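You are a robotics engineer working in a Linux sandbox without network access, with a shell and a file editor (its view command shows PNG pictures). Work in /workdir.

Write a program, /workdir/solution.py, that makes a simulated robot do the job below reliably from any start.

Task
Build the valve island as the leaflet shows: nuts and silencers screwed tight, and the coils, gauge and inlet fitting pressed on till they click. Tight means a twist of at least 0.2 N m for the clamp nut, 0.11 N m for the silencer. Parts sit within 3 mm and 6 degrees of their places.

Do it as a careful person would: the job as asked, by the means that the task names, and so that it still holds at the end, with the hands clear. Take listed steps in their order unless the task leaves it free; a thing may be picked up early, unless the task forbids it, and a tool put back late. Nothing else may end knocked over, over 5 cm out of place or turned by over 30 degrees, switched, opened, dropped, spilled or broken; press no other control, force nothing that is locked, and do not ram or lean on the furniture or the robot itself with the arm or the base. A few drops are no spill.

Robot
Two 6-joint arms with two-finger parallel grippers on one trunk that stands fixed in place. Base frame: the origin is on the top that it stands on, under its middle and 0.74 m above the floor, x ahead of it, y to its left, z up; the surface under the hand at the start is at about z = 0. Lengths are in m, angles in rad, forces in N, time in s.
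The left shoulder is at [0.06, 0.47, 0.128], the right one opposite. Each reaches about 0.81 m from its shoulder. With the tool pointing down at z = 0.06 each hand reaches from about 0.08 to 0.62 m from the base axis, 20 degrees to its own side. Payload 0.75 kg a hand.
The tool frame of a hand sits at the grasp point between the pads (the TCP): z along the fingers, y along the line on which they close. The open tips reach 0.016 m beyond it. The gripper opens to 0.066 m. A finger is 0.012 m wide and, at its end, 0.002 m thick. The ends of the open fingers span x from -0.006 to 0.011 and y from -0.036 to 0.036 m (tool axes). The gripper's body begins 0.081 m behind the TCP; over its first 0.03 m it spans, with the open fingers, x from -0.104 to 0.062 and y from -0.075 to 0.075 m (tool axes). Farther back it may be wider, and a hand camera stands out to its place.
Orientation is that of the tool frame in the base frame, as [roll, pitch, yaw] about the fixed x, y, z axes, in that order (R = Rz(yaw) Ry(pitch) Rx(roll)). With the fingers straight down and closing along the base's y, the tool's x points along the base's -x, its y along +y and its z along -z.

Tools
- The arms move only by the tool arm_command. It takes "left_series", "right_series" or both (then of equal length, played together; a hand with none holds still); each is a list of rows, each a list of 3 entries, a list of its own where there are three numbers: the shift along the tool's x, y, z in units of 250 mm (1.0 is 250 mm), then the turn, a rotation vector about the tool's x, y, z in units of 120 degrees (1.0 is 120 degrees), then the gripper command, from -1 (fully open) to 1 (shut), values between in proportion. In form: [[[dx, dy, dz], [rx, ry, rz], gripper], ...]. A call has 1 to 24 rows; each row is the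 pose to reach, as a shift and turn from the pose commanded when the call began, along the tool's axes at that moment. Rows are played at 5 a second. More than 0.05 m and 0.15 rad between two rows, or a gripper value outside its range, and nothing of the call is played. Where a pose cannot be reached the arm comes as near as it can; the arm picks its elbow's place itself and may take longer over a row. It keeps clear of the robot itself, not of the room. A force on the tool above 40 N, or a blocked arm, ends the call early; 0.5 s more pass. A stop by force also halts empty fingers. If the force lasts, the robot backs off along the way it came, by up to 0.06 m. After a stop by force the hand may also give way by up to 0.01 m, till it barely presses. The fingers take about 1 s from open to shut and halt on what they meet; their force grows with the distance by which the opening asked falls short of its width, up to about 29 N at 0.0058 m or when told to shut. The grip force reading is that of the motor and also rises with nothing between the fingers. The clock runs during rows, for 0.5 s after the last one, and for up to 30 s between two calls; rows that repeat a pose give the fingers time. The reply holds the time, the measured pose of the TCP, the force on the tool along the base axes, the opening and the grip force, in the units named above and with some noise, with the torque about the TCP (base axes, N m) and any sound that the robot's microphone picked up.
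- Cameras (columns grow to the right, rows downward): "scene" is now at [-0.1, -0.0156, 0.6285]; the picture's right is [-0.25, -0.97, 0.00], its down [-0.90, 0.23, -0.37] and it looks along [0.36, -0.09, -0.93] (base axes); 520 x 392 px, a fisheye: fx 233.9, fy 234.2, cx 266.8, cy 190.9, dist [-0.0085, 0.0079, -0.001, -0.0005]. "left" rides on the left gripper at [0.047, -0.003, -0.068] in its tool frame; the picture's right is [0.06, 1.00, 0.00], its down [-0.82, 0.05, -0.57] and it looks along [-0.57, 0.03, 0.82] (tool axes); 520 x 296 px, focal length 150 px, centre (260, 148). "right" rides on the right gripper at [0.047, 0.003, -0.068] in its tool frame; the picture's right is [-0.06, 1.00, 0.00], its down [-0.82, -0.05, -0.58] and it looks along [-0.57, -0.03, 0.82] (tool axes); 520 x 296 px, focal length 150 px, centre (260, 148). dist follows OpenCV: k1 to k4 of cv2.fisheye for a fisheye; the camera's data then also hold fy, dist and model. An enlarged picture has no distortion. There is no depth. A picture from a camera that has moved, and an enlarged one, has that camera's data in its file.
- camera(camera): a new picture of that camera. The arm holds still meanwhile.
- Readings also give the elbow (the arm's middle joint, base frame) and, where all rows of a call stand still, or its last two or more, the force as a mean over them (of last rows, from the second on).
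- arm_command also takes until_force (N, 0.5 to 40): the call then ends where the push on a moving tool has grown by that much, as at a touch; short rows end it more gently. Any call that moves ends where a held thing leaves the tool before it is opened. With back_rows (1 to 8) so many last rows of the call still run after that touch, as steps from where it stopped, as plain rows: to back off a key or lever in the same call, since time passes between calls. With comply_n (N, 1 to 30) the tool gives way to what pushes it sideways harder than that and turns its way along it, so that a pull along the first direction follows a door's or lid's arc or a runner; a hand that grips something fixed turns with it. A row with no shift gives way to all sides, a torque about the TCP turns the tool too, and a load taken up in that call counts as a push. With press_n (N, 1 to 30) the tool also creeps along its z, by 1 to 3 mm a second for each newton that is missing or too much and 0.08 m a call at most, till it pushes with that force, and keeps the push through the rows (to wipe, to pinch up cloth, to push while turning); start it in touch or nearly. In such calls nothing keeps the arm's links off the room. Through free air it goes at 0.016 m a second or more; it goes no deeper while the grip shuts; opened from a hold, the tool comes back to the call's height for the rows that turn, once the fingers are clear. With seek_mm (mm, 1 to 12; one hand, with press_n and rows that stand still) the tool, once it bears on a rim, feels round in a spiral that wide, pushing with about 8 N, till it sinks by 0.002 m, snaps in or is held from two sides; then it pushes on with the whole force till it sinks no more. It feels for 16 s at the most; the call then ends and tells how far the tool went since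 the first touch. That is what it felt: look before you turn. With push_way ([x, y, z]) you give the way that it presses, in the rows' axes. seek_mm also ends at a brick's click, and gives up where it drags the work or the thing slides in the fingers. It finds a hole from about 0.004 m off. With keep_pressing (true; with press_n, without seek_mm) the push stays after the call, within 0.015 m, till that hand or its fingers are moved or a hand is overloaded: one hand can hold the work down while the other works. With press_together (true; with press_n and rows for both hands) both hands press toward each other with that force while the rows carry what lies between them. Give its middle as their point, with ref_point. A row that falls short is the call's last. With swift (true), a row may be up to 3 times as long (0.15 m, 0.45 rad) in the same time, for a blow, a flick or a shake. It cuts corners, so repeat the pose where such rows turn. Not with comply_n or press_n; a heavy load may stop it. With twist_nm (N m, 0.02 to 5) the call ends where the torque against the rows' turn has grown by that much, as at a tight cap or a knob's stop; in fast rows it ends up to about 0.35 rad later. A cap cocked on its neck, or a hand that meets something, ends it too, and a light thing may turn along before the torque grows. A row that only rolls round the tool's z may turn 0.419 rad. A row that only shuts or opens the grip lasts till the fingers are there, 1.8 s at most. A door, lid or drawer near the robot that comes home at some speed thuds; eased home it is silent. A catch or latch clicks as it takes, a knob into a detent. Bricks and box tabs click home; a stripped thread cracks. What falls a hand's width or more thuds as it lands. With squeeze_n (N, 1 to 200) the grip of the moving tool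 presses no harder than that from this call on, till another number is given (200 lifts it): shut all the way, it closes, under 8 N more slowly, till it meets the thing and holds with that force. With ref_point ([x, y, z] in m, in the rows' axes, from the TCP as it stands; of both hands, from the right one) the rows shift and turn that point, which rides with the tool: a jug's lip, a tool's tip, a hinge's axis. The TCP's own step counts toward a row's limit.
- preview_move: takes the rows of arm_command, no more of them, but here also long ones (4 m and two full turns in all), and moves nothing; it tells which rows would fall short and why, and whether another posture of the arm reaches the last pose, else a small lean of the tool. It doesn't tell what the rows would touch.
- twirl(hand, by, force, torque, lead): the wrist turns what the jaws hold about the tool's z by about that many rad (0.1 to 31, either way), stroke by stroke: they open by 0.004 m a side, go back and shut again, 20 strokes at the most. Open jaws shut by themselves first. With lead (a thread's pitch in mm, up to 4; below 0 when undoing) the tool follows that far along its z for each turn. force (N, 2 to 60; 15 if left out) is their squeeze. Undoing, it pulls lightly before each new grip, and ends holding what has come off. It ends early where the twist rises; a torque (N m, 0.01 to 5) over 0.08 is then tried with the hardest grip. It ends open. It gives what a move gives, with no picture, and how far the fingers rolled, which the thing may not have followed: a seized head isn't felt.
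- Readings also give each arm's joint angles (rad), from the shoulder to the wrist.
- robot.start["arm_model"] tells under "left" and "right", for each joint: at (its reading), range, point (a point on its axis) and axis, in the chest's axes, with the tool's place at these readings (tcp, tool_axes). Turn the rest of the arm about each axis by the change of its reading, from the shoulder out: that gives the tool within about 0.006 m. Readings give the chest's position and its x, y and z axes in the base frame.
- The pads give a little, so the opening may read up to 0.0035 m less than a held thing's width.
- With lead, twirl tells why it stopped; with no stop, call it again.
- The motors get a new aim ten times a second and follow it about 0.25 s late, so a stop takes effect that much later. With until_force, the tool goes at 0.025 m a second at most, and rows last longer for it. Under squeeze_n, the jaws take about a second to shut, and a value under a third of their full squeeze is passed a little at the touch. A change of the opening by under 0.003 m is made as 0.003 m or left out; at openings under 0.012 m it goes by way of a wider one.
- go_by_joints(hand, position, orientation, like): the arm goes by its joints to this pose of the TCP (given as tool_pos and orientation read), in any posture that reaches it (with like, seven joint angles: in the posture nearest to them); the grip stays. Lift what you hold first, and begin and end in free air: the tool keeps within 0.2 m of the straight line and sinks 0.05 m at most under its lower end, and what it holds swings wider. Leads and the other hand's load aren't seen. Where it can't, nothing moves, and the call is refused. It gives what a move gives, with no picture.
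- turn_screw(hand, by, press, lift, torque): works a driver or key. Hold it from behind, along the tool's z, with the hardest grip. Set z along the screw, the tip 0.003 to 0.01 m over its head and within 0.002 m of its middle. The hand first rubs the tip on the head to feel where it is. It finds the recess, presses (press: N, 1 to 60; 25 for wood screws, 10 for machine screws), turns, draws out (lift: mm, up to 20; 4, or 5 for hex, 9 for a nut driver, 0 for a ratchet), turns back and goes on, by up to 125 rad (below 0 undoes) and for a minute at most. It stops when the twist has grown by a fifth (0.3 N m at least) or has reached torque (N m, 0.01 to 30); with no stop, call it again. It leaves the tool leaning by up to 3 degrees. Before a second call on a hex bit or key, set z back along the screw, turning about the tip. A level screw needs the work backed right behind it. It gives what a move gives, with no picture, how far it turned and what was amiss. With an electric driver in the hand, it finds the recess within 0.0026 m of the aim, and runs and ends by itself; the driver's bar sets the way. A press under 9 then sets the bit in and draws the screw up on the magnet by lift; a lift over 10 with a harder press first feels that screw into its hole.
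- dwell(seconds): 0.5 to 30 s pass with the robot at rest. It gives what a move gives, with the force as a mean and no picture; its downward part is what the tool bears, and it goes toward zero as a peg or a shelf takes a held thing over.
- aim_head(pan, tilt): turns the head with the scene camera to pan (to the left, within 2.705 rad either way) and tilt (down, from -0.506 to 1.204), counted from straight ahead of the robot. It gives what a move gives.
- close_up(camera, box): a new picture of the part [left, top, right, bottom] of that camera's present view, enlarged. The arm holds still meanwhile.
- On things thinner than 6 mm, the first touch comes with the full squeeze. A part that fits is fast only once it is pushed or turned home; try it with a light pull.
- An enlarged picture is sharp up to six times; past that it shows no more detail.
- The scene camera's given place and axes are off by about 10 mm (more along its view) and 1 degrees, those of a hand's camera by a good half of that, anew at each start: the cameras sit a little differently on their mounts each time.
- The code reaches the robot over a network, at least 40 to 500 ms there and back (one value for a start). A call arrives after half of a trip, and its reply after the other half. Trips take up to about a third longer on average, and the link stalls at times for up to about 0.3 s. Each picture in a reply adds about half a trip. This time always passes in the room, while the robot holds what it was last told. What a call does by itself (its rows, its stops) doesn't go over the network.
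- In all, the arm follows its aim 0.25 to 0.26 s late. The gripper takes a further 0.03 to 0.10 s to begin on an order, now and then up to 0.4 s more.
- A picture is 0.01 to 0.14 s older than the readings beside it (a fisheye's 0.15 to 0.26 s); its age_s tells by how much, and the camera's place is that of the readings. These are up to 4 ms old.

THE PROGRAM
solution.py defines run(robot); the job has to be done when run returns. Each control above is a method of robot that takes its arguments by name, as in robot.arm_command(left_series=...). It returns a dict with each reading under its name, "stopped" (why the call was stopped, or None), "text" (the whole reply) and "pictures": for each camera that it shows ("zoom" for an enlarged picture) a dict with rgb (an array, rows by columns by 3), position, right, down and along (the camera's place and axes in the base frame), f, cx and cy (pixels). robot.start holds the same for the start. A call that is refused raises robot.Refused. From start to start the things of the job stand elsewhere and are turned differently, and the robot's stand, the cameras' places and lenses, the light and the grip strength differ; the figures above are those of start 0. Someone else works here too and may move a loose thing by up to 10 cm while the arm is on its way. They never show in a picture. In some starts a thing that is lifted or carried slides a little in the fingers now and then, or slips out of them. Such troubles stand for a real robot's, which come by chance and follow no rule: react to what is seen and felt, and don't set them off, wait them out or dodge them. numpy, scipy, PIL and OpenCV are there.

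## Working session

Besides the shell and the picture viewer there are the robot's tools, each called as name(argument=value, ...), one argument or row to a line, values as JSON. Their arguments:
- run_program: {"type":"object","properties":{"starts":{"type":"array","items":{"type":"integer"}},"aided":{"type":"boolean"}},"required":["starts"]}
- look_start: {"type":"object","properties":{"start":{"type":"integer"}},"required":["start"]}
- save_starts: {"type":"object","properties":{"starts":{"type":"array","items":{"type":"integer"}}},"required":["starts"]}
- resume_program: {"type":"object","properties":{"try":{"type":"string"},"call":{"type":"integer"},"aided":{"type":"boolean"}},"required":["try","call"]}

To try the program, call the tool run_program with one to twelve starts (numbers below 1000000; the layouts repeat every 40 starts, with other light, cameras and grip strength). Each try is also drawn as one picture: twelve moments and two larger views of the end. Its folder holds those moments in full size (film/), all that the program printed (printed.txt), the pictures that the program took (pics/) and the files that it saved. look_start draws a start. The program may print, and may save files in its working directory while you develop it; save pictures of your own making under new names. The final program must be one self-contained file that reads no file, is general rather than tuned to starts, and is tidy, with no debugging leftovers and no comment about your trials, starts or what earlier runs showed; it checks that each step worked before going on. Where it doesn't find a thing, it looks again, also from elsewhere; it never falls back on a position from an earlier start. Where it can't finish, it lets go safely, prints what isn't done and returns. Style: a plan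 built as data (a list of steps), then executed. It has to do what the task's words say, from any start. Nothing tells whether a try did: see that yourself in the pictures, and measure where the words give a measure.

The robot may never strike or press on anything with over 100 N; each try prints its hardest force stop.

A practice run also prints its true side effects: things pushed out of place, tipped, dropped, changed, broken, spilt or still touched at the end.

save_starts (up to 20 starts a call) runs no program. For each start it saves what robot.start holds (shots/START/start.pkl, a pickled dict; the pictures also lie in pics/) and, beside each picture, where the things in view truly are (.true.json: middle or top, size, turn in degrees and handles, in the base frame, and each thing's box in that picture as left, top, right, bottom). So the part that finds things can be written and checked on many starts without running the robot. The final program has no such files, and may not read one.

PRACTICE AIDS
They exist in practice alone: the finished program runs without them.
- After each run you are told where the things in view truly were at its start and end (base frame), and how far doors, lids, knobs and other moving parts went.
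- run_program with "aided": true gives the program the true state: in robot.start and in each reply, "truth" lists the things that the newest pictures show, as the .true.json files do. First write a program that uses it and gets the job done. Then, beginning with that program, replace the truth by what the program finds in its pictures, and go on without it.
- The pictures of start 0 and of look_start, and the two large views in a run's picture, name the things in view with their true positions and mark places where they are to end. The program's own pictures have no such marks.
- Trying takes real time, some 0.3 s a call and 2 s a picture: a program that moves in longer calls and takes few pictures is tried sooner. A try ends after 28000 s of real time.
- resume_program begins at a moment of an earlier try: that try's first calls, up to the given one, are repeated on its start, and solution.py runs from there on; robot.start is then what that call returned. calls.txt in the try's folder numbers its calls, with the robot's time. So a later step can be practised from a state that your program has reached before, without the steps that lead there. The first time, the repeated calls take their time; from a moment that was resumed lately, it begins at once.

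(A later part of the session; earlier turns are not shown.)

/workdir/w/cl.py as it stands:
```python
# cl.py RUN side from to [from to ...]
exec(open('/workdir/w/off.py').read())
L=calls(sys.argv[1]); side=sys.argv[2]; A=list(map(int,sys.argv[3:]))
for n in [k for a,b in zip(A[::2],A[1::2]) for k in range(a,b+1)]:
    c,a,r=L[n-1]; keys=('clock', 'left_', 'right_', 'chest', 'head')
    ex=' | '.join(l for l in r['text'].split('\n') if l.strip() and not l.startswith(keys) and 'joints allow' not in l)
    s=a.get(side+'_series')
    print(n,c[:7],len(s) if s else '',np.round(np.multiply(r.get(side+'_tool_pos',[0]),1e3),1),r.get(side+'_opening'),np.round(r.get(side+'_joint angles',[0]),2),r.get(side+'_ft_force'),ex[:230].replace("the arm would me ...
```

```bash
cd /workdir; grep -h VERDICT runs/037*/log.txt | cut -c1-200; for s in 83 85; do echo == $s; awk '/STEP 19/{f=1} f' runs/037_start$s/log.txt | grep -v "lowered\|settled\|calibrated" | cut -c1-190 | head -75; done
```

```text
[1708 2280s] VERDICT gauge:[0 0 0] y133 t0; inlet fitting:[ 0  0 -1] y29 t0
[1525 1834s] VERDICT gauge:[0 0 0] y134 t0; inlet fitting:[ 0  0 -1] y-30 t0
[1727 2278s] VERDICT gauge:?; inlet fitting:[ 0  0 -1] y-29 t0
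[1759 2393s] VERDICT gauge:[0 0 0] y135 t0; inlet fitting:?
[1504 2036s] VERDICT gauge:?; inlet fitting:[ 0  0 -1] y-30 t0
[1266 1990s] VERDICT gauge:?; inlet fitting:?
[2007 2510s] VERDICT gauge:?; inlet fitting:[ 0  0 -1] y-29 t0
[1528 1756s] VERDICT gauge:[0 0 0] y135 t0; inlet fitting:[ 0  0 -1] y-28 t0
[2032 2406s] VERDICT gauge:?; inlet fitting:[ 0  0 -1] y-30 t0
[1912 1907s] VERDICT gauge:?; inlet fitting:?
[1665 2293s] VERDICT gauge:?; inlet fitting:[ 0  0 -1] y-30 t0
[1713 2413s] VERDICT silencer:?; gauge:?; inlet fitting:?
== 83
[1195 1965s] STEP 19 inlet fitting
[1265 1965s] hop inlet fitting right cost 21.93 legs 3 slant 90.0 checked 355 [ 157.13 -324.15    6.24  -80.56   46.85  -45.29] -> [171.7  -14.38   7.36 -87.46  24.36 -22.64]
[1268 1989s] part inlet fitting 0.75 [-2.09 -0.05  0.1 ] low -0.95
[1328 1989s] hop inlet fitting right cost 24.31 legs 3 slant 90.0 checked 336 [ 155.29 -324.62    7.31  -65.24   63.04  -21.2 ] -> [171.7  -14.38   7.36 -77.75  45.34   0.39]
[1331 2012s] at grasp [-0.55  0.32 -0.43 -0.17 -0.03 -0.24] [0.3 0.1 2. ]
[1332 2013s] gripped 15.1 14.0 32.6
[1336 2021s] held 0.49 [-1.15  0.17 -1.02] [-0.93 -1.19  0.02]
[1361 2035s] hop inlet fitting left cost 12.48 legs 2 slant 45.0 checked 81 [171.7  -14.38   7.36 -77.75  45.34   0.39] -> [210.   40.   -0.    0.    0.  150.5]
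[1366 2053s] part inlet fitting 0.79 [ 2.4  -5.11 -1.13] low -1.07
[1382 2053s] hop inlet fitting left cost 12.65 legs 2 slant 45.0 checked 68 [174.06 -19.47   7.37 -77.91  45.12  -0.11] -> [210.    40.    -0.     0.     0.   150.01]
[1385 2064s] at grasp [-0.72  0.11 -0.86  0.01 -0.    0.05] [-0.1  3.   6.5]
[1386 2065s] gripped 13.8 14.0 33.0
[1389 2075s] held 0.79 [-1.32  1.83  0.08] [ 8.28  2.14 -9.73]
[1402 2075s] hop inlet fitting left cost 10.52 legs 2 slant 42.76 checked 63 [174.06 -19.47   7.37 -77.91  45.12  -0.11] -> [ 210.    40.    -0.    -0.    -0.  -167.2]
[1404 2083s] held 0.73 [-0.13  0.46 -0.34] [ 5.4  -3.18 -3.73]
[1413 2098s] hop inlet fitting right cost 0.28 legs 1 slant 0.0 checked 18 [ 210.    40.    -0.    -0.    -0.  -167.2] -> [ 287.48 -287.17   20.94    0.      0.     59.98]
[1419 2114s] part inlet fitting 0.79 [0.65 0.65 4.5 ] low 4.37
[1419 2114s] hop inlet fitting right cost 0.37 legs 1 slant 0.0 checked 4 [ 210.46   41.23    0.14   -0.3     2.92 -155.37] -> [ 287.48 -287.17   20.94    0.      0.     59.98]
[1421 2119s] at grasp [-1.79 -0.25 -0.51 -0.05 -0.01  0.03] [1.1 1.  2.5]
[1422 2121s] gripped 12.7 14.0 33.2
[1426 2130s] held 0.85 [-0.88 -0.26  2.86] [0.1  2.54 5.78]
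[1427 2130s] island 2 0.75 354.27 [-0.75 -1.3  -0.63] [ 0.05 -0.14  0.28]
[1427 2130s] off [ 0.03 -0.53 29.11  1.35 -2.46 -6.15]
[1430 2136s] held 0.84 [-0.02  0.03  0.08] [-0.31 -0.02 -1.62]
[1431 2136s] island 2 0.74 304.27 [-0.77 -0.97 -0.53] [ 0.04 -0.25  0.27]
[1431 2136s] off [-1.93  0.87 18.18  0.12  0.13  1.37]
[1446 2156s] held 0.81 [-0.04 -0.03  0.08] [ 0.13 -0.32  0.58]
[1447 2156s] island 2 0.72 189.23 [-0.82 -0.77 -0.48] [ 0.21 -0.35  0.06]
[1447 2156s] off [-0.08 -0.39  0.64 -0.59  0.21 -0.58]
[1448 2158s]    > arm_command {'until_force': 20} heard: snap | stopped in row 4 (right hand): the force on the tool changed by as much as was asked
[1448 2158s] pushed 20 [1.2, 0.5, -1.1] [ 288.2  -287.66   56.38]
[1450 2162s]    > arm_command {} heard: pop
[1453 2168s]    > arm_command {'until_force': 20} stopped in row 6 (right hand): the force on the tool changed by as much as was asked
[1453 2168s] pushed 20 [-2.2, -2.0, 0.3] [ 285.54 -292.15   68.31]
[1454 2170s]    > arm_command {'until_force': 27} stopped in row 6 (right hand): the force on the tool changed by as much as was asked
[1454 2170s] pushed 27 [-3.6, -1.9, 0.0] [ 284.44 -292.95   68.21]
[1455 2172s]    > arm_command {'until_force': 33} stopped in row 6 (right hand): the force on the tool changed by as much as was asked
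[1455 2172s] pushed 33 [-1.7, 0.0, 0.4] [ 284.63 -292.63   68.25]
[1456 2174s] SETBACK the inlet fitting did not click
[1457 2176s] hop inlet fitting right cost 0.93 legs 1 slant 0.0 checked 106 [ 288.75 -287.26   19.91   -0.52   -0.94   59.48] -> [ 287.48 -287.17   20.94    0.      0.     59.98]
[1461 2186s] island 2 0.75 2750.06 [ 0.44 -0.4  -0.21] [ 0.04 -0.23  0.12]
[1461 2186s] seated inlet fitting 0.06 [ 0.04 -0.09  4.25 -0.25  0.9  79.54] [0.05 0.05 0.03 0.05 0.06 0.06 0.05 0.07 0.06 0.07 0.06 0.05]
[1461 2186s] part inlet fitting 0.47 [-8.46 24.99  3.15] low 32.43
[1461 2186s] SETBACK no hand can bring the inlet fitting to its place
[1465 2196s] SETBACK no hand could take the inlet fitting where it lay
[1476 2204s] survey [] missing ['inlet fitting'] strays [[0.309, -0.072, 0.0]]
[1497 2259s] drag inlet fitting 1.71 ('right', array([ 290.97, -571.45,   16.4 ,  109.58,  142.8 ,    0.  ]), np.float64(42.95762642726632), array([-10.35, -38.64,   0.  ]))
[1500 2270s] part inlet fitting 0.43 [-0.83 -1.14 -0.04] low -0.33
[1500 2270s] SETBACK the inlet fitting is not where it was
[1512 2279s] survey [] missing ['inlet fitting'] strays [[0.309, -0.072, 0.0]]
[1638 2306s] hop inlet fitting right cost 24.42 legs 3 slant 120.0 checked 754 [ 303.82 -490.23   51.94  -44.54  159.64   10.08] -> [171.7  -14.38   7.36 -39.48  86.23  54.94]
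[1640 2343s] part inlet fitting 0.53 [  7.4   20.14 -25.5 ] low 3.16
[1641 2343s] neighbours 1 0.49 553.95 [2.53 1.69 4.88] [-0.5  -0.41  0.22]
[1742 2343s] hop inlet fitting right cost 25.33 legs 3 slant 90.0 checked 623 [ 297.94 -467.22    7.45    3.09   90.51    3.64] -> [171.7  -14.38   7.36 -43.92  83.08  49.99]
[1745 2376s] part inlet fitting 0.51 [ -5.68 -12.63  -0.93] low -0.44
[1746 2376s] neighbours 1 0.37 502.25 [0.12 0.6  5.6 ] [0.3  0.47 0.22]
[1746 2376s] SETBACK no hand can bring the inlet fitting to its place
[1748 2380s] drag inlet fitting 5.55 ('right', array([ 312.75, -479.74,   33.32,    0.  ,  162.81,    0.  ]), np.float64(6.0), array([ 34.64, -20.  ,   0.  ]))
[1751 2386s] part inlet fitting 0.49 [ 8.73 12.6  -0.9 ] low -0.45
[1751 2386s] SETBACK the inlet fitting is not where it was
[1752 2390s] FAILED 19 inlet fitting
[1753 2393s] saved real 2275 cpu 161
[1753 2393s] END
[1759 2393s] VERDICT gauge:[0 0 0] y135 t0; inlet fitting:?
== 85
[1021 1598s] STEP 19 inlet fitting
[1035 1598s] hop inlet fitting right cost 12.57 legs 2 slant 45.0 checked 85 [ 412.95 -148.1     7.83  -79.27   83.9  -107.79] -> [100.   -50.    -0.     0.     0.    32.58]
[1041 1616s] part inlet fitting 0.86 [ 2.22 -6.29 -2.86] low -2.82
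[1053 1616s] hop inlet fitting right cost 12.34 legs 2 slant 45.0 checked 56 [ 415.33 -154.11    7.26  -81.12   81.85 -112.41] -> [120.     0.    -0.     0.     0.    -1.26]
[1056 1624s] at grasp [-0.6   0.03 -0.71 -0.04 -0.05  0.05] [6.7 1.8 5.4]
[1057 1625s] gripped 13.8 14.0 29.7
[1060 1635s] held 0.76 [-1.6  -0.64  1.13] [-0.22  4.28  0.52]
[1071 1648s] hop inlet fitting left cost 0.13 legs 1 slant 0.0 checked 5 [120.     0.    -0.     0.     0.    -1.26] -> [278.87  11.51  20.94   0.     0.   -60.06]
[1077 1663s] part inlet fitting 0.8 [4.65 0.2  0.72] low 0.7
[1077 1663s] hop inlet fitting left cost 0.14 legs 1 slant 0.0 checked 2 [124.57   0.18   0.02  -0.09   0.27  -5.72] -> [278.87  11.51  20.94   0.     0.   -60.06]
[1080 1669s] at grasp [-1.17 -1.23 -1.33 -0.04 -0.19 -0.08] [ 0.2 -0.8  2.2]
[1081 1671s] at grasp [-0.15 -0.48  0.96 -0.11  0.04  0.31] [ 0.4 -3.6 -1.4]
[1082 1672s] gripped 13.5 14.0 29.9
[1084 1676s] held 0.76 [-1.03  0.22  1.31] [0.98 0.52 1.5 ]
[1085 1676s] island 2 0.64 727.03 [-0.3  -0.55 -1.06] [-0.02 -0.12 -0.05]
[1085 1676s] off [ 0.33  0.68 28.73 -0.95  1.44 -1.41]
[1088 1682s] held 0.77 [-0.1  -0.04  0.27] [0.41 0.4  1.56]
[1089 1682s] island 2 0.64 695.48 [-0.37 -0.56 -0.83] [-0.04 -0.15 -0.09]
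[1089 1682s] off [ 0.15 -0.76 16.91  0.14  0.55 -1.43]
[1098 1702s] spiral [ 1.    0.    0.73  0.19 -0.53  0.08] [-0.8  2.3  2.7]
[1099 1703s]    > arm_command {'until_force': 1} stopped in row 3 (left hand): the force on the tool changed by as much as was asked
[1099 1703s] pushed 1 [-2.4, 5.6, -0.7] [278.15  11.94  54.14]
[1099 1703s] FELT [ 0.51  0.29  0.43  0.24 -0.43  0.13]
[1101 1704s] held 0.73 [ 0.06 -0.07 -0.23] [ 0.21  1.64 -0.57]
[1102 1704s] island 2 0.59 459.69 [-0.27 -0.76 -0.25] [-0.23 -0.27 -0.05]
[1102 1704s] off [ 0.18 -0.4  -0.19  1.    1.1   0.27]
[1103 1708s]    > arm_command {'until_force': 20} stopped in row 8 (left hand): the force on the tool changed by as much as was asked
[1103 1708s] pushed 20 [-1.5, 3.9, 1.5] [278.18   9.77  49.02]
[1104 1710s]    > arm_command {'until_force': 27} stopped in row 6 (left hand): the force on the tool changed by as much as was asked
[1104 1710s] pushed 27 [-2.4, 5.8, -1.2] [278.18   9.88  50.11]
[1105 1712s] pulled 6.0 [ 1.9 -2.5 -0.9]
[1111 1722s]    > arm_command {'until_force': 20} stopped in row 7 (left hand): the force on the tool changed by as much as was asked
[1111 1722s] pushed 20 [-1.5, 5.7, 1.5] [278.64   3.74  71.61]
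[1112 1724s]    > arm_command {'until_force': 27} stopped in row 8 (left hand): the force on the tool changed by as much as was asked
[1112 1724s] pushed 27 [-2.1, 5.1, -0.7] [280.46  -0.83  72.08]
[1113 1727s]    > arm_command {'until_force': 33} stopped in row 10 (left hand): the force on the tool changed by as much as was asked
[1113 1727s] pushed 33 [-1.1, 3.6, 0.0] [280.42  -6.75  49.15]
[1114 1729s] SETBACK the inlet fitting did not click
[1115 1731s] hop inlet fitting right cost 0.39 legs 1 slant 0.0 checked 32 [279.31   7.95  21.36   0.53  -1.07 -60.23] -> [278.87  11.51  20.94   0.     0.   119.94]
[1121 1745s] island 2 0.77 2787.08 [-0.1   0.38 -0.53] [ 0.28 -0.28  0.02]
[1121 1745s] seated inlet fitting 0.78 [  0.06   0.14   1.58  -0.09  -0.33 -39.09] [0.72 0.78 0.78 0.77 0.78 0.76 0.77 0.79 0.76 0.28 0.3  0.28]
[1121 1745s] hop inlet fitting right cost 0.82 legs 1 slant 0.0 checked 16 [278.92  11.65  22.52  -0.09  -0.33 -39.15] -> [278.87  11.51  20.94   0.     0.   119.94]
[1124 1753s] at grasp [-0.02 -0.63 -2.08 -0.06  0.01  0.01] [0.  1.1 2.2]
[1125 1755s] at grasp [ 0.47 -0.51  0.2   0.06  0.06  0.11] [ 3.4  5.8 -0.8]
[1126 1756s] gripped 12.7 14.0 29.4
[1127 1756s] held 0.79 [ 0.19 -0.42  0.78] [-0.16  0.73  0.08]
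[1128 1761s]    > arm_command {} stopped in row 21 (right hand): the arm was blocked (hand on something outside)
[1129 1763s]    > arm_command {} stopped in row 6 (right hand): the force on the tool passed its limit at 40 N (the readings are from after the stop)
[1130 1763s] held 0.84 [-4.3   0.22 -0.03] [ -2.98  -1.81 -21.96]
[1131 1763s] island 2 0.81 809.6 [-1.26 -0.06  0.8 ] [-0.23 -0.11  0.26]
[1131 1763s] off [ -0.09  -0.35   1.41  -1.94  -1.79 109.93]
[1133 1767s]    > arm_command {'until_force': 20} stopped in row 6 (right hand): the force on the tool changed by as much as was asked
[1133 1767s] pushed 20 [-4.8, -11.4, -5.1] [275.3    8.41  59.52]
[1134 1769s]    > arm_command {'until_force': 27} stopped in row 7 (right hand): the force on the tool changed by as much as was asked
[1134 1769s] pushed 27 [-3.5, -8.8, -4.0] [274.97   8.71  58.48]
[1135 1770s] pulled 0.61 [ -2.8  -4.6 -13.3]
[1141 1776s] island 2 0.79 882.99 [-0.57 -0.42 -0.2 ] [ 0.38 -0.25  0.29]
[1141 1776s] seated inlet fitting 0.77 [  -0.03   -0.      1.92    0.14   -0.26 -100.17] [0.76 0.76 0.75 0.75 0.77 0.75 0.75 0.76 0.75 0.24 0.28 0.28]
[1141 1776s] RESULT inlet fitting [-0.1   0.03  1.92 -0.14 -0.22 19.83] 
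[1141 1776s] SETBACK the inlet fitting does not sit at its place
[1142 1778s] hop inlet fitting right cost 0.71 legs 1 slant 0.0 checked 169 [ 278.83   11.51   22.86    0.14   -0.26 -100.23] -> [278.87  11.51  20.94   0.     0.    59.94]
[1147 1786s] island 2 0.76 2236.08 [-0.17  0.67 -0.93] [ 0.3  -0.17  0.05]
[1147 1786s] seated inlet fitting 0.81 [ -0.02  -0.17   1.08   0.32  -0.43 -99.48] [0.73 0.81 0.76 0.71 0.8  0.75 0.72 0.79 0.73 0.29 0.33 0.3 ]
[1147 1786s] hop inlet fitting right cost 0.75 legs 1 slant 0.0 checked 16 [278.85  11.34  22.01   0.32  -0.43 -99.54] -> [278.87  11.51  20.94   0.     0.    59.94]
[1150 1793s] at grasp [-0.24 -0.02 -0.8   0.14 -0.05 -0.02] [-0.2  1.9  1.6]
[1151 1794s] gripped 12.7 14.0 30.5
[1152 1794s] held 0.8 [ 0.7  -0.22 -0.15] [-0.1   0.38  0.78]
[1153 1799s]    > arm_command {} stopped in row 19 (right hand): the arm was blocked (hand on something outside)
[1155 1801s] held 0.85 [-4.89  0.15  0.05] [  0.44  -2.18 -12.15]
[1156 1801s] island 2 0.69 364.62 [-1.34  0.04  0.72] [-0.14  0.12  0.11]
[1156 1801s] off [  0.5   -0.87   0.06  -1.43   1.88 121.76]
[1157 1804s]    > arm_command {'until_force': 20} stopped in row 6 (right hand): the force on the tool passed its limit at 49 N (the readings are from after the stop)
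[1157 1804s] pushed 20 [0.0, -0.4, 4.3] [275.2    9.56  58.26]
[1158 1806s]    > arm_command {'until_force': 27} stopped in row 7 (right hand): the force on the tool changed by as much as was asked
[1158 1806s] pushed 27 [-2.7, -5.2, -2.0] [275.37   9.59  57.83]
```

```bash
cd /workdir; for s in 85; do echo == $s; awk '/STEP 19/{f=1} f' runs/037_start$s/log.txt | grep -v "lowered\|settled\|calibrated\|island\|pushed" | cut -c1-170 | sed -n '56,130p'; done; echo == 84;  awk '/STEP 19/{f=1} f' runs/037_start84/log.txt | grep -v "lowered\|settled\|calibrated\|island" | cut -c1-170 | grep -A80 "until_force.: 20" | head -70; grep -n -i "fitting" src/30_parts.py
```

```text
== 85
[1157 1804s]    > arm_command {'until_force': 20} stopped in row 6 (right hand): the force on the tool passed its limit at 49 N (the readings are from after the stop)
[1158 1806s]    > arm_command {'until_force': 27} stopped in row 7 (right hand): the force on the tool changed by as much as was asked
[1159 1808s] pulled 13.31 [-4.2 -7.  -1.6]
[1165 1819s]    > arm_command {'until_force': 20} stopped in row 10 (right hand): the force on the tool changed by as much as was asked
[1166 1821s]    > arm_command {'until_force': 27} heard: snap | stopped in row 8 (right hand): the force on the tool changed by as much as was asked
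[1170 1825s] seated inlet fitting 0.79 [  -0.18    0.18    0.66    0.19    0.33 -153.69] [0.73 0.78 0.79 0.73 0.79 0.79 0.72 0.77 0.72 0.31 0.35 0.33]
[1170 1825s] RESULT inlet fitting [-0.21  0.11  0.66  0.24 -0.14 26.31] 
[1170 1825s] SETBACK the inlet fitting does not sit at its place
[1171 1828s] hop inlet fitting right cost 0.64 legs 1 slant 0.0 checked 119 [ 278.68   11.69   21.6     0.19    0.33 -153.75] -> [278.87  11.51  20.94   0.     0.    59.9
[1176 1834s] seated inlet fitting 0.8 [  -0.31   -0.24    1.77    0.32    0.45 -159.34] [0.76 0.8  0.74 0.77 0.8  0.8  0.48 0.49 0.47 0.29 0.32 0.28]
[1176 1834s] hop inlet fitting right cost 0.49 legs 1 slant 0.0 checked 15 [ 278.55   11.28   22.71    0.32    0.45 -159.4 ] -> [278.87  11.51  20.94   0.     0.    59.94
[1179 1842s] at grasp [-1.11  0.92 -4.44 -0.12 -0.59 -0.24] [-0.6  0.4  2. ]
[1180 1843s] at grasp [-0.69  0.88 -1.25 -0.05 -0.31 -0.01] [-0.6 -0.5  1.8]
[1181 1844s] gripped 13.5 14.0 30.2
[1182 1844s] held 0.79 [-0.96 -0.28  1.62] [ 0.03  0.98 -1.2 ]
[1183 1849s]    > arm_command {} heard: pop | stopped in row 21 (right hand): the arm was blocked (hand on something outside)
[1185 1851s] held 0.79 [-6.07 -0.08  1.22] [ 0.1  -3.9  -7.69]
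[1186 1851s] off [-1.71 -1.94  0.87 -3.33  2.77 57.47]
[1187 1854s]    > arm_command {'until_force': 20} heard: snap | stopped in row 7 (right hand): the force on the tool changed by as much as was asked
[1189 1857s]    > arm_command {} heard: pop
[1192 1863s]    > arm_command {'until_force': 20} heard: snap | stopped in row 7 (right hand): the force on the tool changed by as much as was asked
[1195 1866s] seated inlet fitting 0.79 [ -0.06  -0.12   0.47  -0.17   0.21 138.54] [0.75 0.79 0.75 0.78 0.79 0.76 0.29 0.32 0.26 0.26 0.27 0.24]
[1195 1866s] RESULT inlet fitting [-0.08 -0.06  0.47 -0.21 -0.03 18.54] 
[1195 1866s] SETBACK the inlet fitting does not sit at its place
[1196 1869s] hop inlet fitting right cost 0.77 legs 1 slant 0.0 checked 157 [278.8   11.39  21.41  -0.17   0.21 138.48] -> [278.87  11.51  20.94   0.     0.   -60.06]
[1199 1875s] seated inlet fitting 0.77 [ -0.24  -0.27   0.43  -0.12   0.14 140.15] [0.74 0.77 0.76 0.73 0.77 0.74 0.35 0.33 0.6  0.29 0.27 0.29]
[1199 1875s] hop inlet fitting right cost 0.81 legs 1 slant 0.0 checked 18 [278.63  11.24  21.37  -0.12   0.14 140.09] -> [278.87  11.51  20.94   0.     0.   -60.06]
[1201 1880s] at grasp [-0.39 -0.88  1.21 -0.02 -0.07  0.09] [0.2 1.5 3. ]
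[1202 1881s] gripped 13.5 14.0 30.2
[1203 1881s] held 0.82 [ 0.51 -0.34  0.27] [-0.21  0.53  0.9 ]
[1204 1886s]    > arm_command {} stopped in row 22 (right hand): the held thing left the tool
[1205 1889s] SETBACK the inlet fitting has slipped out of the fingers
[1210 1898s] seated inlet fitting 0.82 [ 0.09  0.03  0.01 -0.05 -0.06 29.89] [0.76 0.82 0.81 0.74 0.82 0.81 0.38 0.37 0.38 0.29 0.27 0.28]
[1211 1900s] hop inlet fitting right cost 0.63 legs 1 slant 0.0 checked 113 [278.95  11.54  20.95  -0.05  -0.06  29.83] -> [ 278.87   11.51   20.94   -0.     -0.   -120.0
[1215 1906s] seated inlet fitting 0.79 [-0.58 -0.39  2.68  0.71  0.16 30.76] [0.7  0.77 0.77 0.71 0.77 0.78 0.55 0.56 0.79 0.28 0.31 0.3 ]
[1215 1906s] hop inlet fitting right cost 0.57 legs 1 slant 0.0 checked 17 [278.28  11.12  23.62   0.71   0.15  30.7 ] -> [ 278.87   11.51   20.94   -0.     -0.   -120.06
[1218 1913s] at grasp [-2.06 -0.39 -2.55  0.13 -0.2   0.12] [0.3 0.6 2.2]
[1219 1915s] at grasp [ 0.33  0.47  2.02 -0.16  0.09  0.1 ] [ 3.3  8.  -0.8]
[1220 1916s] gripped 12.7 14.0 29.8
[1221 1916s] held 0.85 [-0.26 -0.33  3.41] [ 0.05  0.91 -0.25]
[1222 1922s]    > arm_command {} heard: pop | stopped in row 24 (right hand): the arm was blocked (hand on something outside)
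[1225 1924s] held 0.77 [-1.32 -0.02 -0.32] [-1.25 -0.13  2.63]
[1226 1924s] off [ 0.41 -0.41  3.08  1.43  0.37 42.34]
[1228 1929s]    > arm_command {'until_force': 20} stopped in row 6 (right hand): the force on the tool changed by as much as was asked
[1229 1931s]    > arm_command {'until_force': 27} stopped in row 7 (right hand): the force on the tool changed by as much as was asked
[1230 1932s] pulled 11.5 [-2.3 -6.2 -2.2]
[1236 1944s]    > arm_command {'until_force': 20} heard: snap | stopped in row 11 (right hand): the force on the tool changed by as much as was asked
[1239 1947s] seated inlet fitting 0.82 [  0.01  -0.04   0.36   0.05  -0.28 -52.18] [0.81 0.82 0.74 0.81 0.82 0.74 0.34 0.56 0.34 0.29 0.3  0.28]
[1239 1947s] RESULT inlet fitting [-0.07 -0.02  0.36 -0.09 -0.26  7.82] 
[1239 1947s] SETBACK the inlet fitting does not sit at its place
[1240 1951s] hop inlet fitting right cost 0.42 legs 1 slant 0.0 checked 40 [278.88  11.47  21.3    0.05  -0.28 -52.24] -> [278.87  11.51  20.94   0.     0.   119.94]
[1245 1960s] seated inlet fitting 0.77 [ -0.09  -0.12   1.41   0.62   0.13 -51.81] [0.76 0.73 0.73 0.77 0.77 0.73 0.39 0.43 0.36 0.26 0.28 0.29]
[1245 1960s] hop inlet fitting right cost 0.37 legs 1 slant 0.0 checked 5 [278.77  11.39  22.35   0.62   0.13 -51.87] -> [278.87  11.51  20.94   0.     0.   119.94]
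[1248 1966s] at grasp [ 0.71  0.38 -1.37 -0.1   0.04 -0.2 ] [0.3 0.6 2.6]
[1249 1968s] at grasp [-0.25 -0.42  1.25  0.02  0.09  0.02] [-1.7 -6.6  0.4]
[1250 1969s] gripped 13.5 14.0 30.3
[1251 1969s] held 0.78 [ 0.34 -0.31  1.66] [-0.44  1.35  0.7 ]
[1252 1975s]    > arm_command {} stopped in row 24 (right hand): the held thing left the tool
[1253 1977s] SETBACK the inlet fitting has slipped out of the fingers
[1258 1983s] seated inlet fitting 0.8 [  -0.08   -0.19    0.81    0.17   -0.91 -157.91] [0.73 0.8  0.79 0.8  0.8  0.79 0.35 0.39 0.36 0.21 0.24 0.25]
[1259 1986s] FAILED 19 inlet fitting
[1260 1990s] saved real 1931 cpu 111
[1260 1990s] END
[1266 1990s] VERDICT gauge:?; inlet fitting:?
== 84
[1381 1863s]    > arm_command {'until_force': 20} stopped in row 7 (right hand): the force on the tool changed by as much as was asked
[1381 1863s] pushed 20 [-1.2, -1.3, 6.1] [ 277.58 -135.49   49.04]
[1382 1865s]    > arm_command {'until_force': 27} stopped in row 5 (right hand): the force on the tool changed by as much as was asked
[1382 1865s] pushed 27 [-0.5, 0.7, 5.1] [ 277.62 -135.5    49.01]
[1383 1866s] pulled 3.44 [ 0.4  1.4 -4.1]
[1389 1876s]    > arm_command {'until_force': 20} heard: snap | stopped in row 5 (right hand): the force on the tool changed by as much as was asked
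[1389 1876s] pushed 20 [-1.7, -3.1, 1.5] [ 277.99 -139.99   70.8 ]
[1393 1879s] seated inlet fitting 0.77 [ -0.04   0.19   1.86  -0.19  -0.24 -53.19] [0.77 0.76 0.7  0.77 0.76 0.71 0.77 0.72 0.69 0.33 0.34 0.37]
[1393 1879s] RESULT inlet fitting [-0.08  0.27  1.86 -0.28 -0.11  6.81] 
[1393 1879s] SETBACK the inlet fitting does not sit at its place
[1394 1882s] hop inlet fitting right cost 0.71 legs 1 slant 0.0 checked 98 [ 278.21 -136.03   22.87   -0.19   -0.24  -52.94] -> [ 278.25 -136.22   21.02    0.      0.    
[1398 1892s] seated inlet fitting 0.77 [  0.38   0.14   0.2    1.1   -0.58 -76.21] [0.76 0.77 0.77 0.75 0.74 0.73 0.71 0.43 0.55 0.29 0.31 0.32]
[1398 1892s] hop inlet fitting right cost 0.82 legs 1 slant 0.0 checked 36 [ 278.64 -136.08   21.22    1.1    -0.58  -75.96] -> [ 278.25 -136.22   21.02    0.      0.    
[1401 1899s] at grasp [ 0.02 -0.44  1.72  0.04  0.19  0.07] [0.9 0.4 2.5]
[1402 1900s] at grasp [0.05 0.56 1.9  0.04 0.2  0.07] [ 4.3  5.3 -1.4]
[1403 1901s] gripped 13.4 14.0 33.2
[1404 1901s] held 0.79 [-1.1  -0.25  0.19] [ -1.1    1.06 -18.21]
[1407 1905s] held 0.78 [ 0.28 -0.26  0.21] [ -0.2    0.86 -11.23]
[1408 1905s] off [-0.31 -0.05 -0.49  0.03 -0.62  0.19]
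[1409 1908s]    > arm_command {'until_force': 20} stopped in row 6 (right hand): the force on the tool changed by as much as was asked
[1409 1908s] pushed 20 [0.8, 0.9, 0.1] [ 277.56 -135.77   49.01]
[1410 1909s]    > arm_command {'until_force': 27} heard: pop | stopped in row 5 (right hand): the force on the tool changed by as much as was asked
[1410 1909s] pushed 27 [-0.6, -0.8, 5.6] [ 277.49 -135.87   49.09]
[1411 1910s] pulled 3.65 [ 0.6  0.9 -4.8]
[1417 1920s]    > arm_command {'until_force': 20} heard: snap | stopped in row 5 (right hand): the force on the tool changed by as much as was asked
[1417 1920s] pushed 20 [-1.8, -2.0, 3.8] [ 277.18 -131.4    70.82]
[1421 1924s] seated inlet fitting 0.76 [ -0.17   0.07  -0.04   0.21  -0.22 -43.02] [0.74 0.76 0.73 0.72 0.75 0.72 0.71 0.74 0.71 0.27 0.27 0.3 ]
[1421 1924s] RESULT inlet fitting [-0.25  0.04 -0.04  0.07 -0.29 16.98] 
[1421 1924s] SETBACK the inlet fitting does not sit at its place
[1422 1927s] hop inlet fitting right cost 0.93 legs 1 slant 0.0 checked 131 [ 278.08 -136.15   20.97    0.21   -0.22  -42.77] -> [ 278.25 -136.22   21.02    0.      0.   
[1425 1930s] seated inlet fitting 0.81 [ -0.2   -0.1    0.75   0.11   0.04 -44.09] [0.79 0.81 0.74 0.8  0.8  0.76 0.49 0.51 0.65 0.35 0.33 0.32]
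[1425 1930s] hop inlet fitting right cost 0.92 legs 1 slant 0.0 checked 41 [ 278.05 -136.33   21.77    0.11    0.04  -43.84] -> [ 278.25 -136.22   21.02    0.      0.    
[1428 1937s] at grasp [ 2.4  -0.03  2.84 -0.2   0.81  0.11] [-0.2  1.9  1.1]
[1429 1939s] at grasp [-0.59  1.11  2.28 -0.11  0.22 -0.22] [ 0.3  0.2 -3.2]
[1430 1940s] gripped 13.7 14.0 33.0
[1431 1940s] held 0.8 [-0.42 -0.1   1.09] [-0.21  0.47  0.34]
[1434 1944s] held 0.78 [-1.04  0.04  0.84] [-2.27 -0.51 16.41]
[1435 1944s] off [-1.76  0.79 -0.65  0.37  2.1  -0.41]
[1436 1947s]    > arm_command {'until_force': 20} stopped in row 4 (right hand): the force on the tool changed by as much as was asked
[1436 1947s] pushed 20 [0.6, 0.3, 0.5] [ 277.71 -136.58   57.3 ]
[1437 1948s]    > arm_command {'until_force': 27} stopped in row 5 (right hand): the force on the tool changed by as much as was asked
[1437 1948s] pushed 27 [0.1, 0.3, -1.0] [ 277.72 -136.59   57.29]
[1438 1950s]    > arm_command {} heard: pop
[1438 1950s] pulled 5.37 [ 2.4  3.9 -6.1]
[1444 1960s]    > arm_command {'until_force': 20} heard: snap | stopped in row 6 (right hand): the force on the tool changed by as much as was asked
[1444 1960s] pushed 20 [-1.1, -1.3, 2.4] [ 274.52 -134.64   70.18]
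[1448 1963s] seated inlet fitting 0.78 [  0.09  -0.29   1.71   0.24   0.14 -28.8 ] [0.72 0.76 0.78 0.73 0.78 0.76 0.49 0.54 0.74 0.36 0.34 0.34]
[1448 1963s] RESULT inlet fitting [  0.11  -0.37   1.71   0.24   0.14 -28.8 ] 
[1448 1963s] SETBACK the inlet fitting does not sit at its place
[1449 1966s] hop inlet fitting right cost 0.74 legs 1 slant 0.0 checked 89 [ 278.35 -136.51   22.73    0.24    0.14  -28.55] -> [ 278.25 -136.22   21.02    0.      0.    
[1452 1970s] seated inlet fitting 0.78 [ -0.25  -0.15   0.63  -0.02   0.09 -29.52] [0.71 0.78 0.77 0.71 0.78 0.78 0.47 0.52 0.51 0.29 0.32 0.34]
[1452 1970s] hop inlet fitting right cost 0.74 legs 1 slant 0.0 checked 34 [ 278.01 -136.37   21.65   -0.02    0.09  -29.28] -> [ 278.25 -136.22   21.02    0.      0.    
[1454 1975s] at grasp [ 1.2   0.92  2.92 -0.24  0.39  0.09] [-0.5  0.5  2.6]
[1455 1977s] at grasp [ 0.89 -0.35  2.55 -0.01  0.26  0.04] [ 0.3  0.4 -3.4]
[1456 1978s] gripped 14.0 14.0 32.6
[1457 1978s] held 0.8 [-1.02 -0.07  0.94] [-0.65  0.31 -3.36]
[1460 1982s] held 0.8 [-1.39 -0.39  0.43] [-0.46  0.6  -4.35]
[1461 1982s] off [-0.44  0.11 -0.45 -0.86  0.09 -0.42]
[1462 1985s]    > arm_command {'until_force': 20} stopped in row 7 (right hand): the force on the tool changed by as much as was asked
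[1462 1985s] pushed 20 [1.1, 1.5, 1.8] [ 278.21 -138.51   48.61]
[1463 1986s]    > arm_command {'until_force': 27} stopped in row 5 (right hand): the force on the tool changed by as much as was asked
[1463 1986s] pushed 27 [-0.8, -1.9, 0.4] [ 278.15 -138.61   48.69]
[1464 1988s] pulled 1.73 [  1.8   3.1 -11.1]
[1470 1994s] seated inlet fitting 0.76 [-0.16 -0.1   0.79  0.28  0.   10.79] [0.71 0.76 0.71 0.76 0.75 0.7  0.34 0.31 0.34 0.27 0.25 0.27]
[1470 1994s] RESULT inlet fitting [-0.15 -0.18  0.79  0.28  0.   10.79] 
[1470 1994s] SETBACK the inlet fitting does not sit at its place
[1471 1997s] hop inlet fitting right cost 0.72 legs 1 slant 0.0 checked 91 [ 278.1  -136.32   21.81    0.28    0.     11.04] -> [ 278.25 -136.22   21.02    0.      0.    
[1474 1999s] seated inlet fitting 0.75 [-0.16 -0.14  0.96  0.43 -0.13 12.95] [0.74 0.72 0.74 0.74 0.75 0.72 0.7  0.72 0.71 0.32 0.29 0.32]
[1474 1999s] hop inlet fitting right cost 0.73 legs 1 slant 0.0 checked 29 [ 278.1  -136.36   21.97    0.43   -0.13   13.2 ] -> [ 278.25 -136.22   21.02    0.      0.    
[1477 2006s] at grasp [-0.98  0.17  0.15 -0.17 -0.17 -0.05] [0.7 0.6 2.6]
83:def fitting_shape():
165:    Kind("inlet fitting", fitting_shape(), BLUE, [EY, -EZ, EZ],
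220:       Step("inlet fitting", (*FRONT_PORTS[1], -11), 11, "press", yaw=90)]
```

```bash
cd /workdir; cat src/10_geometry.py | sed -n 60,130p; sed -n 80,95p src/30_parts.py; sed -n 108,221p src/30_parts.py; python3 w/cl.py 037_start83 right 1447 1456
```

```text
def unit(v):
    return v / (np.linalg.norm(v, axis=-1, keepdims=True) + 1e-12)


def norm(v):
    return float(np.linalg.norm(v))


def wrap(angle, period=2 * np.pi):
    return (angle + period / 2) % period - period / 2


def gap(A, B):
    """Distance and angle between two poses."""
    return norm(A[:3, 3] - B[:3, 3]), norm(rotvec(A[:3, :3].T @ B[:3, :3]))


def swing(a, b):
    """The smallest rotation that takes direction a to direction b."""
    axis = np.cross(a, b)
    return rot(unit(axis) * np.arctan2(norm(axis), np.dot(a, b)))


def pointing_down(yaw, lean=0.0):
    """Tool axes with the fingers down, leaning forward along the yaw by the given angle."""
    return rot(EZ * yaw) @ rot(-EY * lean) @ np.diag([-1.0, 1.0, -1.0])


# ---------------------------------------------------------------- arm kinematics

UPPER, ELBOW_SET, FORE, HAND = 0.30594, 0.1974, 0.3, 0.1997
JOINT_LOW = np.array([-3.054, -1.815, 0.035, -3.054, -1.833, -3.054])
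JOINT_HIGH = np.array([3.054, 1.222, 3.107, 3.054, 2.199, 3.054])
TOOL_AXES = np.array([[0.0, 0, 1], [0, 1, 0], [-1, 0, 0]])


def forward(shoulder, q, full=False):
    """Tool pose for joint angles; with full also the Jacobian, the elbow and the wrist."""
    R1 = rot(EZ * q[0])
    R3 = R1 @ rot(EY * (q[1] + q[2] - np.pi / 2))
    R4 = R3 @ rot(EX * q[3])
    R5 = R4 @ rot(EY * q[4])
    elbow = shoulder + R1 @ [UPPER * np.sin(q[1] + ELBOW_SET), 0, UPPER * np.cos(q[1] + ELBOW_SET)]
    wrist = elbow + FORE * R3[:, 0]
    T = pose(R5 @ rot(EX * q[5]) @ TOOL_AXES, wrist + HAND * R5[:, 0])
    if not full:
        return T
    axes = np.array([EZ, R1[:, 1], R1[:, 1], R3[:, 0], R4[:, 1], R5[:, 0]])
    levers = T[:3, 3] - np.array([shoulder, shoulder, elbow, wrist, wrist, wrist])
    return T, np.vstack([np.cross(axes, levers).T, axes.T]), elbow, wrist


def inverse(shoulder, T):
    """Elbow-up joint angles for one tool pose or a stack of them; NaN where out of reach."""
    T = np.asarray(T)
    w = T[..., :3, 3] - HAND * T[..., :3, 2] - shoulder
    q1, r, h = np.arctan2(w[..., 1], w[..., 0]), np.hypot(w[..., 0], w[..., 1]), w[..., 2]
    d = np.hypot(r, h)
    with np.errstate(invalid="ignore"):
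        lean = np.arctan2(r, h) - np.arccos((UPPER ** 2 + d ** 2 - FORE ** 2) / (2 * UPPER * d))
    pitch = np.arctan2(UPPER * np.cos(lean) - h, r - UPPER * np.sin(lean))
    c1, s1, c, s = np.cos(q1), np.sin(q1), np.cos(pitch), np.sin(pitch)
    R3t = np.stack([np.stack([c1 * c, s1 * c, -s], -1), np.stack([-s1, c1, 0 * c1], -1),
                    np.stack([c1 * s, s1 * s, c], -1)], -2)
    W = R3t @ T[..., :3, :3] @ TOOL_AXES.T
    q2 = lean - ELBOW_SET
    return np.stack([q1, q2, pitch + np.pi / 2 - q2, np.arctan2(W[..., 1, 0], -W[..., 2, 0]),
                     np.arccos(np.clip(W[..., 0, 0], -1, 1)), np.arctan2(W[..., 0, 1], W[..., 0, 2])], -1)

            .round(16, 20.7, 35.1, BLACK).round(14.15, 35.1, 36.1, STEEL, rims=(False, True)).disc(1.55, 36.8, BLACK))


def fitting_shape():
    return (Shape(1.5, rolls=True).round(3.85, 0, 11, STEEL, rims=(True, False)).polygon(6, 8.5, 11, 19.4, STEEL)
            .round(7.16, 19.4, 29.5, STEEL, rims=(False, False)).round(7.3, 29.5, 33.2, BLUE).disc(4, 33.2, BLACK))


def silencer_shape():
    return (Shape(1.8, rolls=True).round(3.95, 0, 2.8, BRASS, rims=(True, False))
            .round(4.6, 2.8, 8, BRASS, rims=(False, False)).polygon(6, 11, 8, 16, BRASS)
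            .round(9, 16, 44.1, SINTER, rims=(False, False)).round(9, 44.1, 47.5, SINTER, tip=7, rims=(False, True))
            .disc(9.1, 16, SINTER))


def pinches(points, axes, width, depths, cost=0.0, slants=range(0, 360, 15)):
    holds: list
    turns: int = 1      # it looks the same after this share of a turn about z
    flips: bool = False  # it is the same upside down
    dial: bool = False  # its needle, which points along x, tells how it is turned
    slim: bool = False  # it tips in the fingers when its end is dragged
    eyelets: tuple = ()  # the holes of a long part

    def __post_init__(self):
        self.cloud = self.shape.cloud
        self.corners = self.cloud[ConvexHull(self.cloud).vertices]
        self.centre = EZ * self.cloud[:, 2].max() / 2
        self.radius = np.linalg.norm(self.corners - self.centre, axis=1).max()
        self.area = self.shape.skin[self.shape.skin[:, 7] == self.paint, 6].sum() / 6
        flips = [np.eye(4)] + [pose(rot(EX * np.pi), 2 * self.centre)] * self.flips
        self.symmetries = [spin(2 * np.pi * k / self.turns) @ F for F in flips for k in range(1 if self.dial else self.turns)]

    def resting(self, down, yaw, spot):
        """Its pose when it rests with that direction down and its middle over the spot."""
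        down = unit(np.asarray(down, float))
        R = rot(EZ * yaw) @ (rot(EX * np.pi) if down[2] > 0.999 else swing(down, -EZ))
        height = ((self.corners - self.centre) @ down).max()
        return pose(R, np.asarray(spot) + EZ * height - R @ self.centre)

    def lowest(self, T):
        """The height of what it rests on; the corners of a hexagon on a round body do not count."""
        return apply(T, self.corners)[:, 2].min() + 1.2 * MM * (self.turns == 6 and abs(T[2, 2]) < 0.5)

    def nearest(self, T, to):
        """Of the poses that look like T, the one turned least from another."""
        return max((T @ S for S in self.symmetries), key=lambda U: np.trace(U[:3, :3].T @ to[:3, :3]))


ALL_ROUND, ABOUT_X = circle(12)[:6], circle(24)[[0, 1, -1]]
VALVE_RESTS = [-EZ, EX, -EX, EY, -EY, (0, -0.49, 0.87)]
VALVE_HOLDS = (pinches([(0, y, 22) for y in (0, 7, -7, 14)], [EX], 24, (4, 11))
               + pinches([(0, 0, 22)], [EY], 58, (4, 11), 1.5) + pinches([(0, -12, 16)], [EZ], 32, (7, 11), 1.0))
KINDS = {k.name: k for k in (
    Kind("blue valve", valve_shape(BLUE), BLUE, VALVE_RESTS, VALVE_HOLDS),
    Kind("red valve", valve_shape(RED), RED, VALVE_RESTS, VALVE_HOLDS),
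    Kind("silver valve", valve_shape(STEEL), STEEL, VALVE_RESTS, VALVE_HOLDS),
    Kind("seal plate", seal_shape(), GREEN, [-EZ, EX],
         pinches([(0, y, 3) for y in (0, 8, -8, 15, -15)], [EX], 24, (13.2, 14.5)) + pinches([(0, 0, 3)], [EY], 56, (13.2,), 1.5)
         + pinches([(0, 0, 3)], [EZ], 6, (7,), 1.0), 2, True),
    Kind("clamp bar", bar_shape(), STEEL, [-EZ, EY],
         pinches([(x, 0, 5) for x in (0, 12, -12)], [EY], 18, (12.6, 14))
         + pinches([(x, 0, 5) for x in (38, -38)], [EY], 18, (12.6, 14), 1.5) + pinches([(0, 0, 5)], [EZ], 10, (9,), 1.0),
         2, True, eyelets=tuple((x * MM, 0, 5 * MM) for x, _ in STUDS)),
    Kind("clamp nut", nut_shape(), BRASS, [-EZ, EZ, circle(12, np.pi / 12)[0]],
         pinches([(0, 0, 10)], circle(12, np.pi / 12)[:6], 25.1, (11.5, 13)), 12),
    Kind("coil", coil_shape(), BLACK, [-EZ, EZ, EX], pinches([(0, 0, 17), (0, 0, 9)], [EX, EY], 22.5, (7.5, 11)), 4),
    Kind("silencer", silencer_shape(), SINTER, [EY, EZ],
         pinches([(0, 0, 33), (0, 0, 24)], ALL_ROUND, 18, (4, 8, 11)) + pinches([(0, 0, 12)], ABOUT_X, 20, (9, 11), 2)
         + pinches([(0, 0, 33), (0, 0, 24)], ABOUT_X[1:], 18, (11,), 1) + pinches([(0, 0, 1.5)], [EX], 9, (9,), 4)
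         + pinches([(0, 0, 23.7)], [EZ], 47.5, (11,), 6), 6),
    Kind("gauge", gauge_shape(), BLACK, [-EZ, EZ, EY, (0, 0.85, -0.52)],
         pinches([(0, 0, 28)], ALL_ROUND, 32, (6, 10)) + pinches([(0, 0, 28)], circle(36)[:18], 32, (11, 14), 0.3, [0])
         + pinches([(0, 0, 18)], [EZ], 36, (11,), 6), 24, dial=True),
    Kind("inlet fitting", fitting_shape(), BLUE, [EY, -EZ, EZ],
         pinches([(0, 0, 26)], ALL_ROUND, 14, (7, 10, 12)) + pinches([(0, 0, 26)], ABOUT_X[1:], 14, (12,), 1)
         + pinches([(0, 0, 26)], circle(24)[:12], 14, (9, 12), 0.2, [0])
         + pinches([(0, 0, 4)], [EX], 7.8, (10.5,), 4) + pinches([(0, 0, 16.6)], [EZ], 33, (11.5,), 6), 6, slim=True),
)}
MANIFOLD, HOLDER, RACK = manifold_shape(), holder_shape(), rack_shape()
LEDGES = [Shape().box((10, 56), -MANIFOLD_TOP, -26, BLACK, (x, 0)) for x in (-166, 166)]     # the ends of the manifold's foot


@dataclass(eq=False)
class Part:
    """One real part and where it is believed to be."""
    kind: Kind
    T: np.ndarray
    score: float = 1.0
    fast: bool = False      # it is fast on the manifold, so that it cannot be lifted
    turned: float = 0.0     # how far it has been screwed on

    @property
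    def middle(self):
        return apply(self.T, self.kind.centre)


@dataclass(frozen=True)
class Step:
    """A part to install: its seat on the manifold (mm), the way it slides to it, and how it is made fast."""
    part: str
    seat: tuple
    slide: float
    finish: str = "lay"     # "lay", "press" or "screw"
    yaw: float = 0.0
    torque: float = 0.0     # the least twist that counts as tight
    thread: float = 0.0     # the share of the slide that it has to be screwed
    in_port: bool = False   # it can stand in its port while the hand takes a new hold
    turns: float = np.inf   # it is screwed on no farther than this for now
    again: bool = False     # it is on its seat from an earlier step

    @property
    def kind(self):
        return KINDS[self.part]

    @property
    def T(self):
        return shift(*np.multiply(self.seat, MM)) @ spin(self.yaw * DEG)


LEFT_NUT, RIGHT_NUT = (Step("clamp nut", (*stud, 48), 13, "screw", torque=0.2, thread=6.5) for stud in STUDS)
PLAN = (
    [Step("silencer", (*port, -8), 8, "screw", torque=0.11, thread=7, in_port=True) for port in REAR_PORTS]
    + [Step("seal plate", (x, 0, 0), 18) for x in STATIONS]
    + [Step(f"{colour} valve", (x, 0, 6), 12) for colour, x in zip(("blue", "red", "blue", "silver"), STATIONS)]
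    + [Step("clamp bar", (0, -14, 38), 23)]
    + [replace(LEFT_NUT, turns=5.3), RIGHT_NUT, replace(LEFT_NUT, again=True)]     # one tight nut alone would tilt the bar
    + [Step("coil", (x, 15, 38), 23, "press") for x in STATIONS]
    + [Step("gauge", (*FRONT_PORTS[0], -12), 12, "press", yaw=225, in_port=True),
       Step("inlet fitting", (*FRONT_PORTS[1], -11), 11, "press", yaw=90)]
)
1447 camera  [0.] None [0] None taken
1448 arm_com 19 [ 280.8 -290.9   57.6] 0.0127 [ 0.7  -0.04  0.    2.23 -0.02  0.99  2.22] [1.2, 0.5, -1.1] heard: snap | stopped in row 4 (right hand): the force on the tool changed by as much as was asked; the commanded pose now lies on the row's line, as far along as the tool got
1449 arm_com 1 [ 277.6 -290.8   57.5] 0.0216 [ 0.7  -0.04  0.    2.23 -0.02  1.    2.22] [-1.4, -1.3, -0.7] 
1450 arm_com 8 [ 274.4 -290.9  112.1] 0.0216 [ 0.7  -0.14  0.    2.13 -0.01  1.21  2.21] [-0.1, 0.2, -3.6] heard: pop
1451 arm_com 1 [ 274.4 -291.   112.8] 0.0127 [ 0.7  -0.14  0.    2.13 -0.01  1.22  2.21] [-0.9, -0.8, -0.2] 
1452 arm_com 10 [ 278.4 -294.3   74.8] 0.0127 [ 0.68 -0.06  0.    2.18 -0.01  1.1   2.19] [0.7, 1.0, 1.9] 
1453 arm_com 19 [ 277.9 -295.    69.8] 0.0127 [ 0.68 -0.05  0.    2.19 -0.01  1.09  2.19] [-2.2, -2.0, 0.3] stopped in row 6 (right hand): the force on the tool changed by as much as was asked; the commanded pose now lies on the row's line, as far along as the tool got
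1454 arm_com 19 [ 276.8 -295.8   69.7] 0.0127 [ 0.68 -0.06  0.    2.2  -0.01  1.08  2.19] [-3.6, -1.9, 0.0] stopped in row 6 (right hand): the force on the tool changed by as much as was asked; the commanded pose now lies on the row's line, as far along as the tool got
1455 arm_com 19 [ 277.  -295.5   69.7] 0.0127 [ 0.68 -0.06  0.    2.2  -0.01  1.08  2.19] [-1.7, 0.0, 0.4] stopped in row 6 (right hand): the force on the tool changed by as much as was asked; the commanded pose now lies on the row's line, as far along as the tool got
1456 arm_com 7 [ 276.8 -295.4  109.3] 0.0127 [ 0.68 -0.13  0.    2.13 -0.01  1.22  2.18] [-0.1, 0.4, 0.0] 
```

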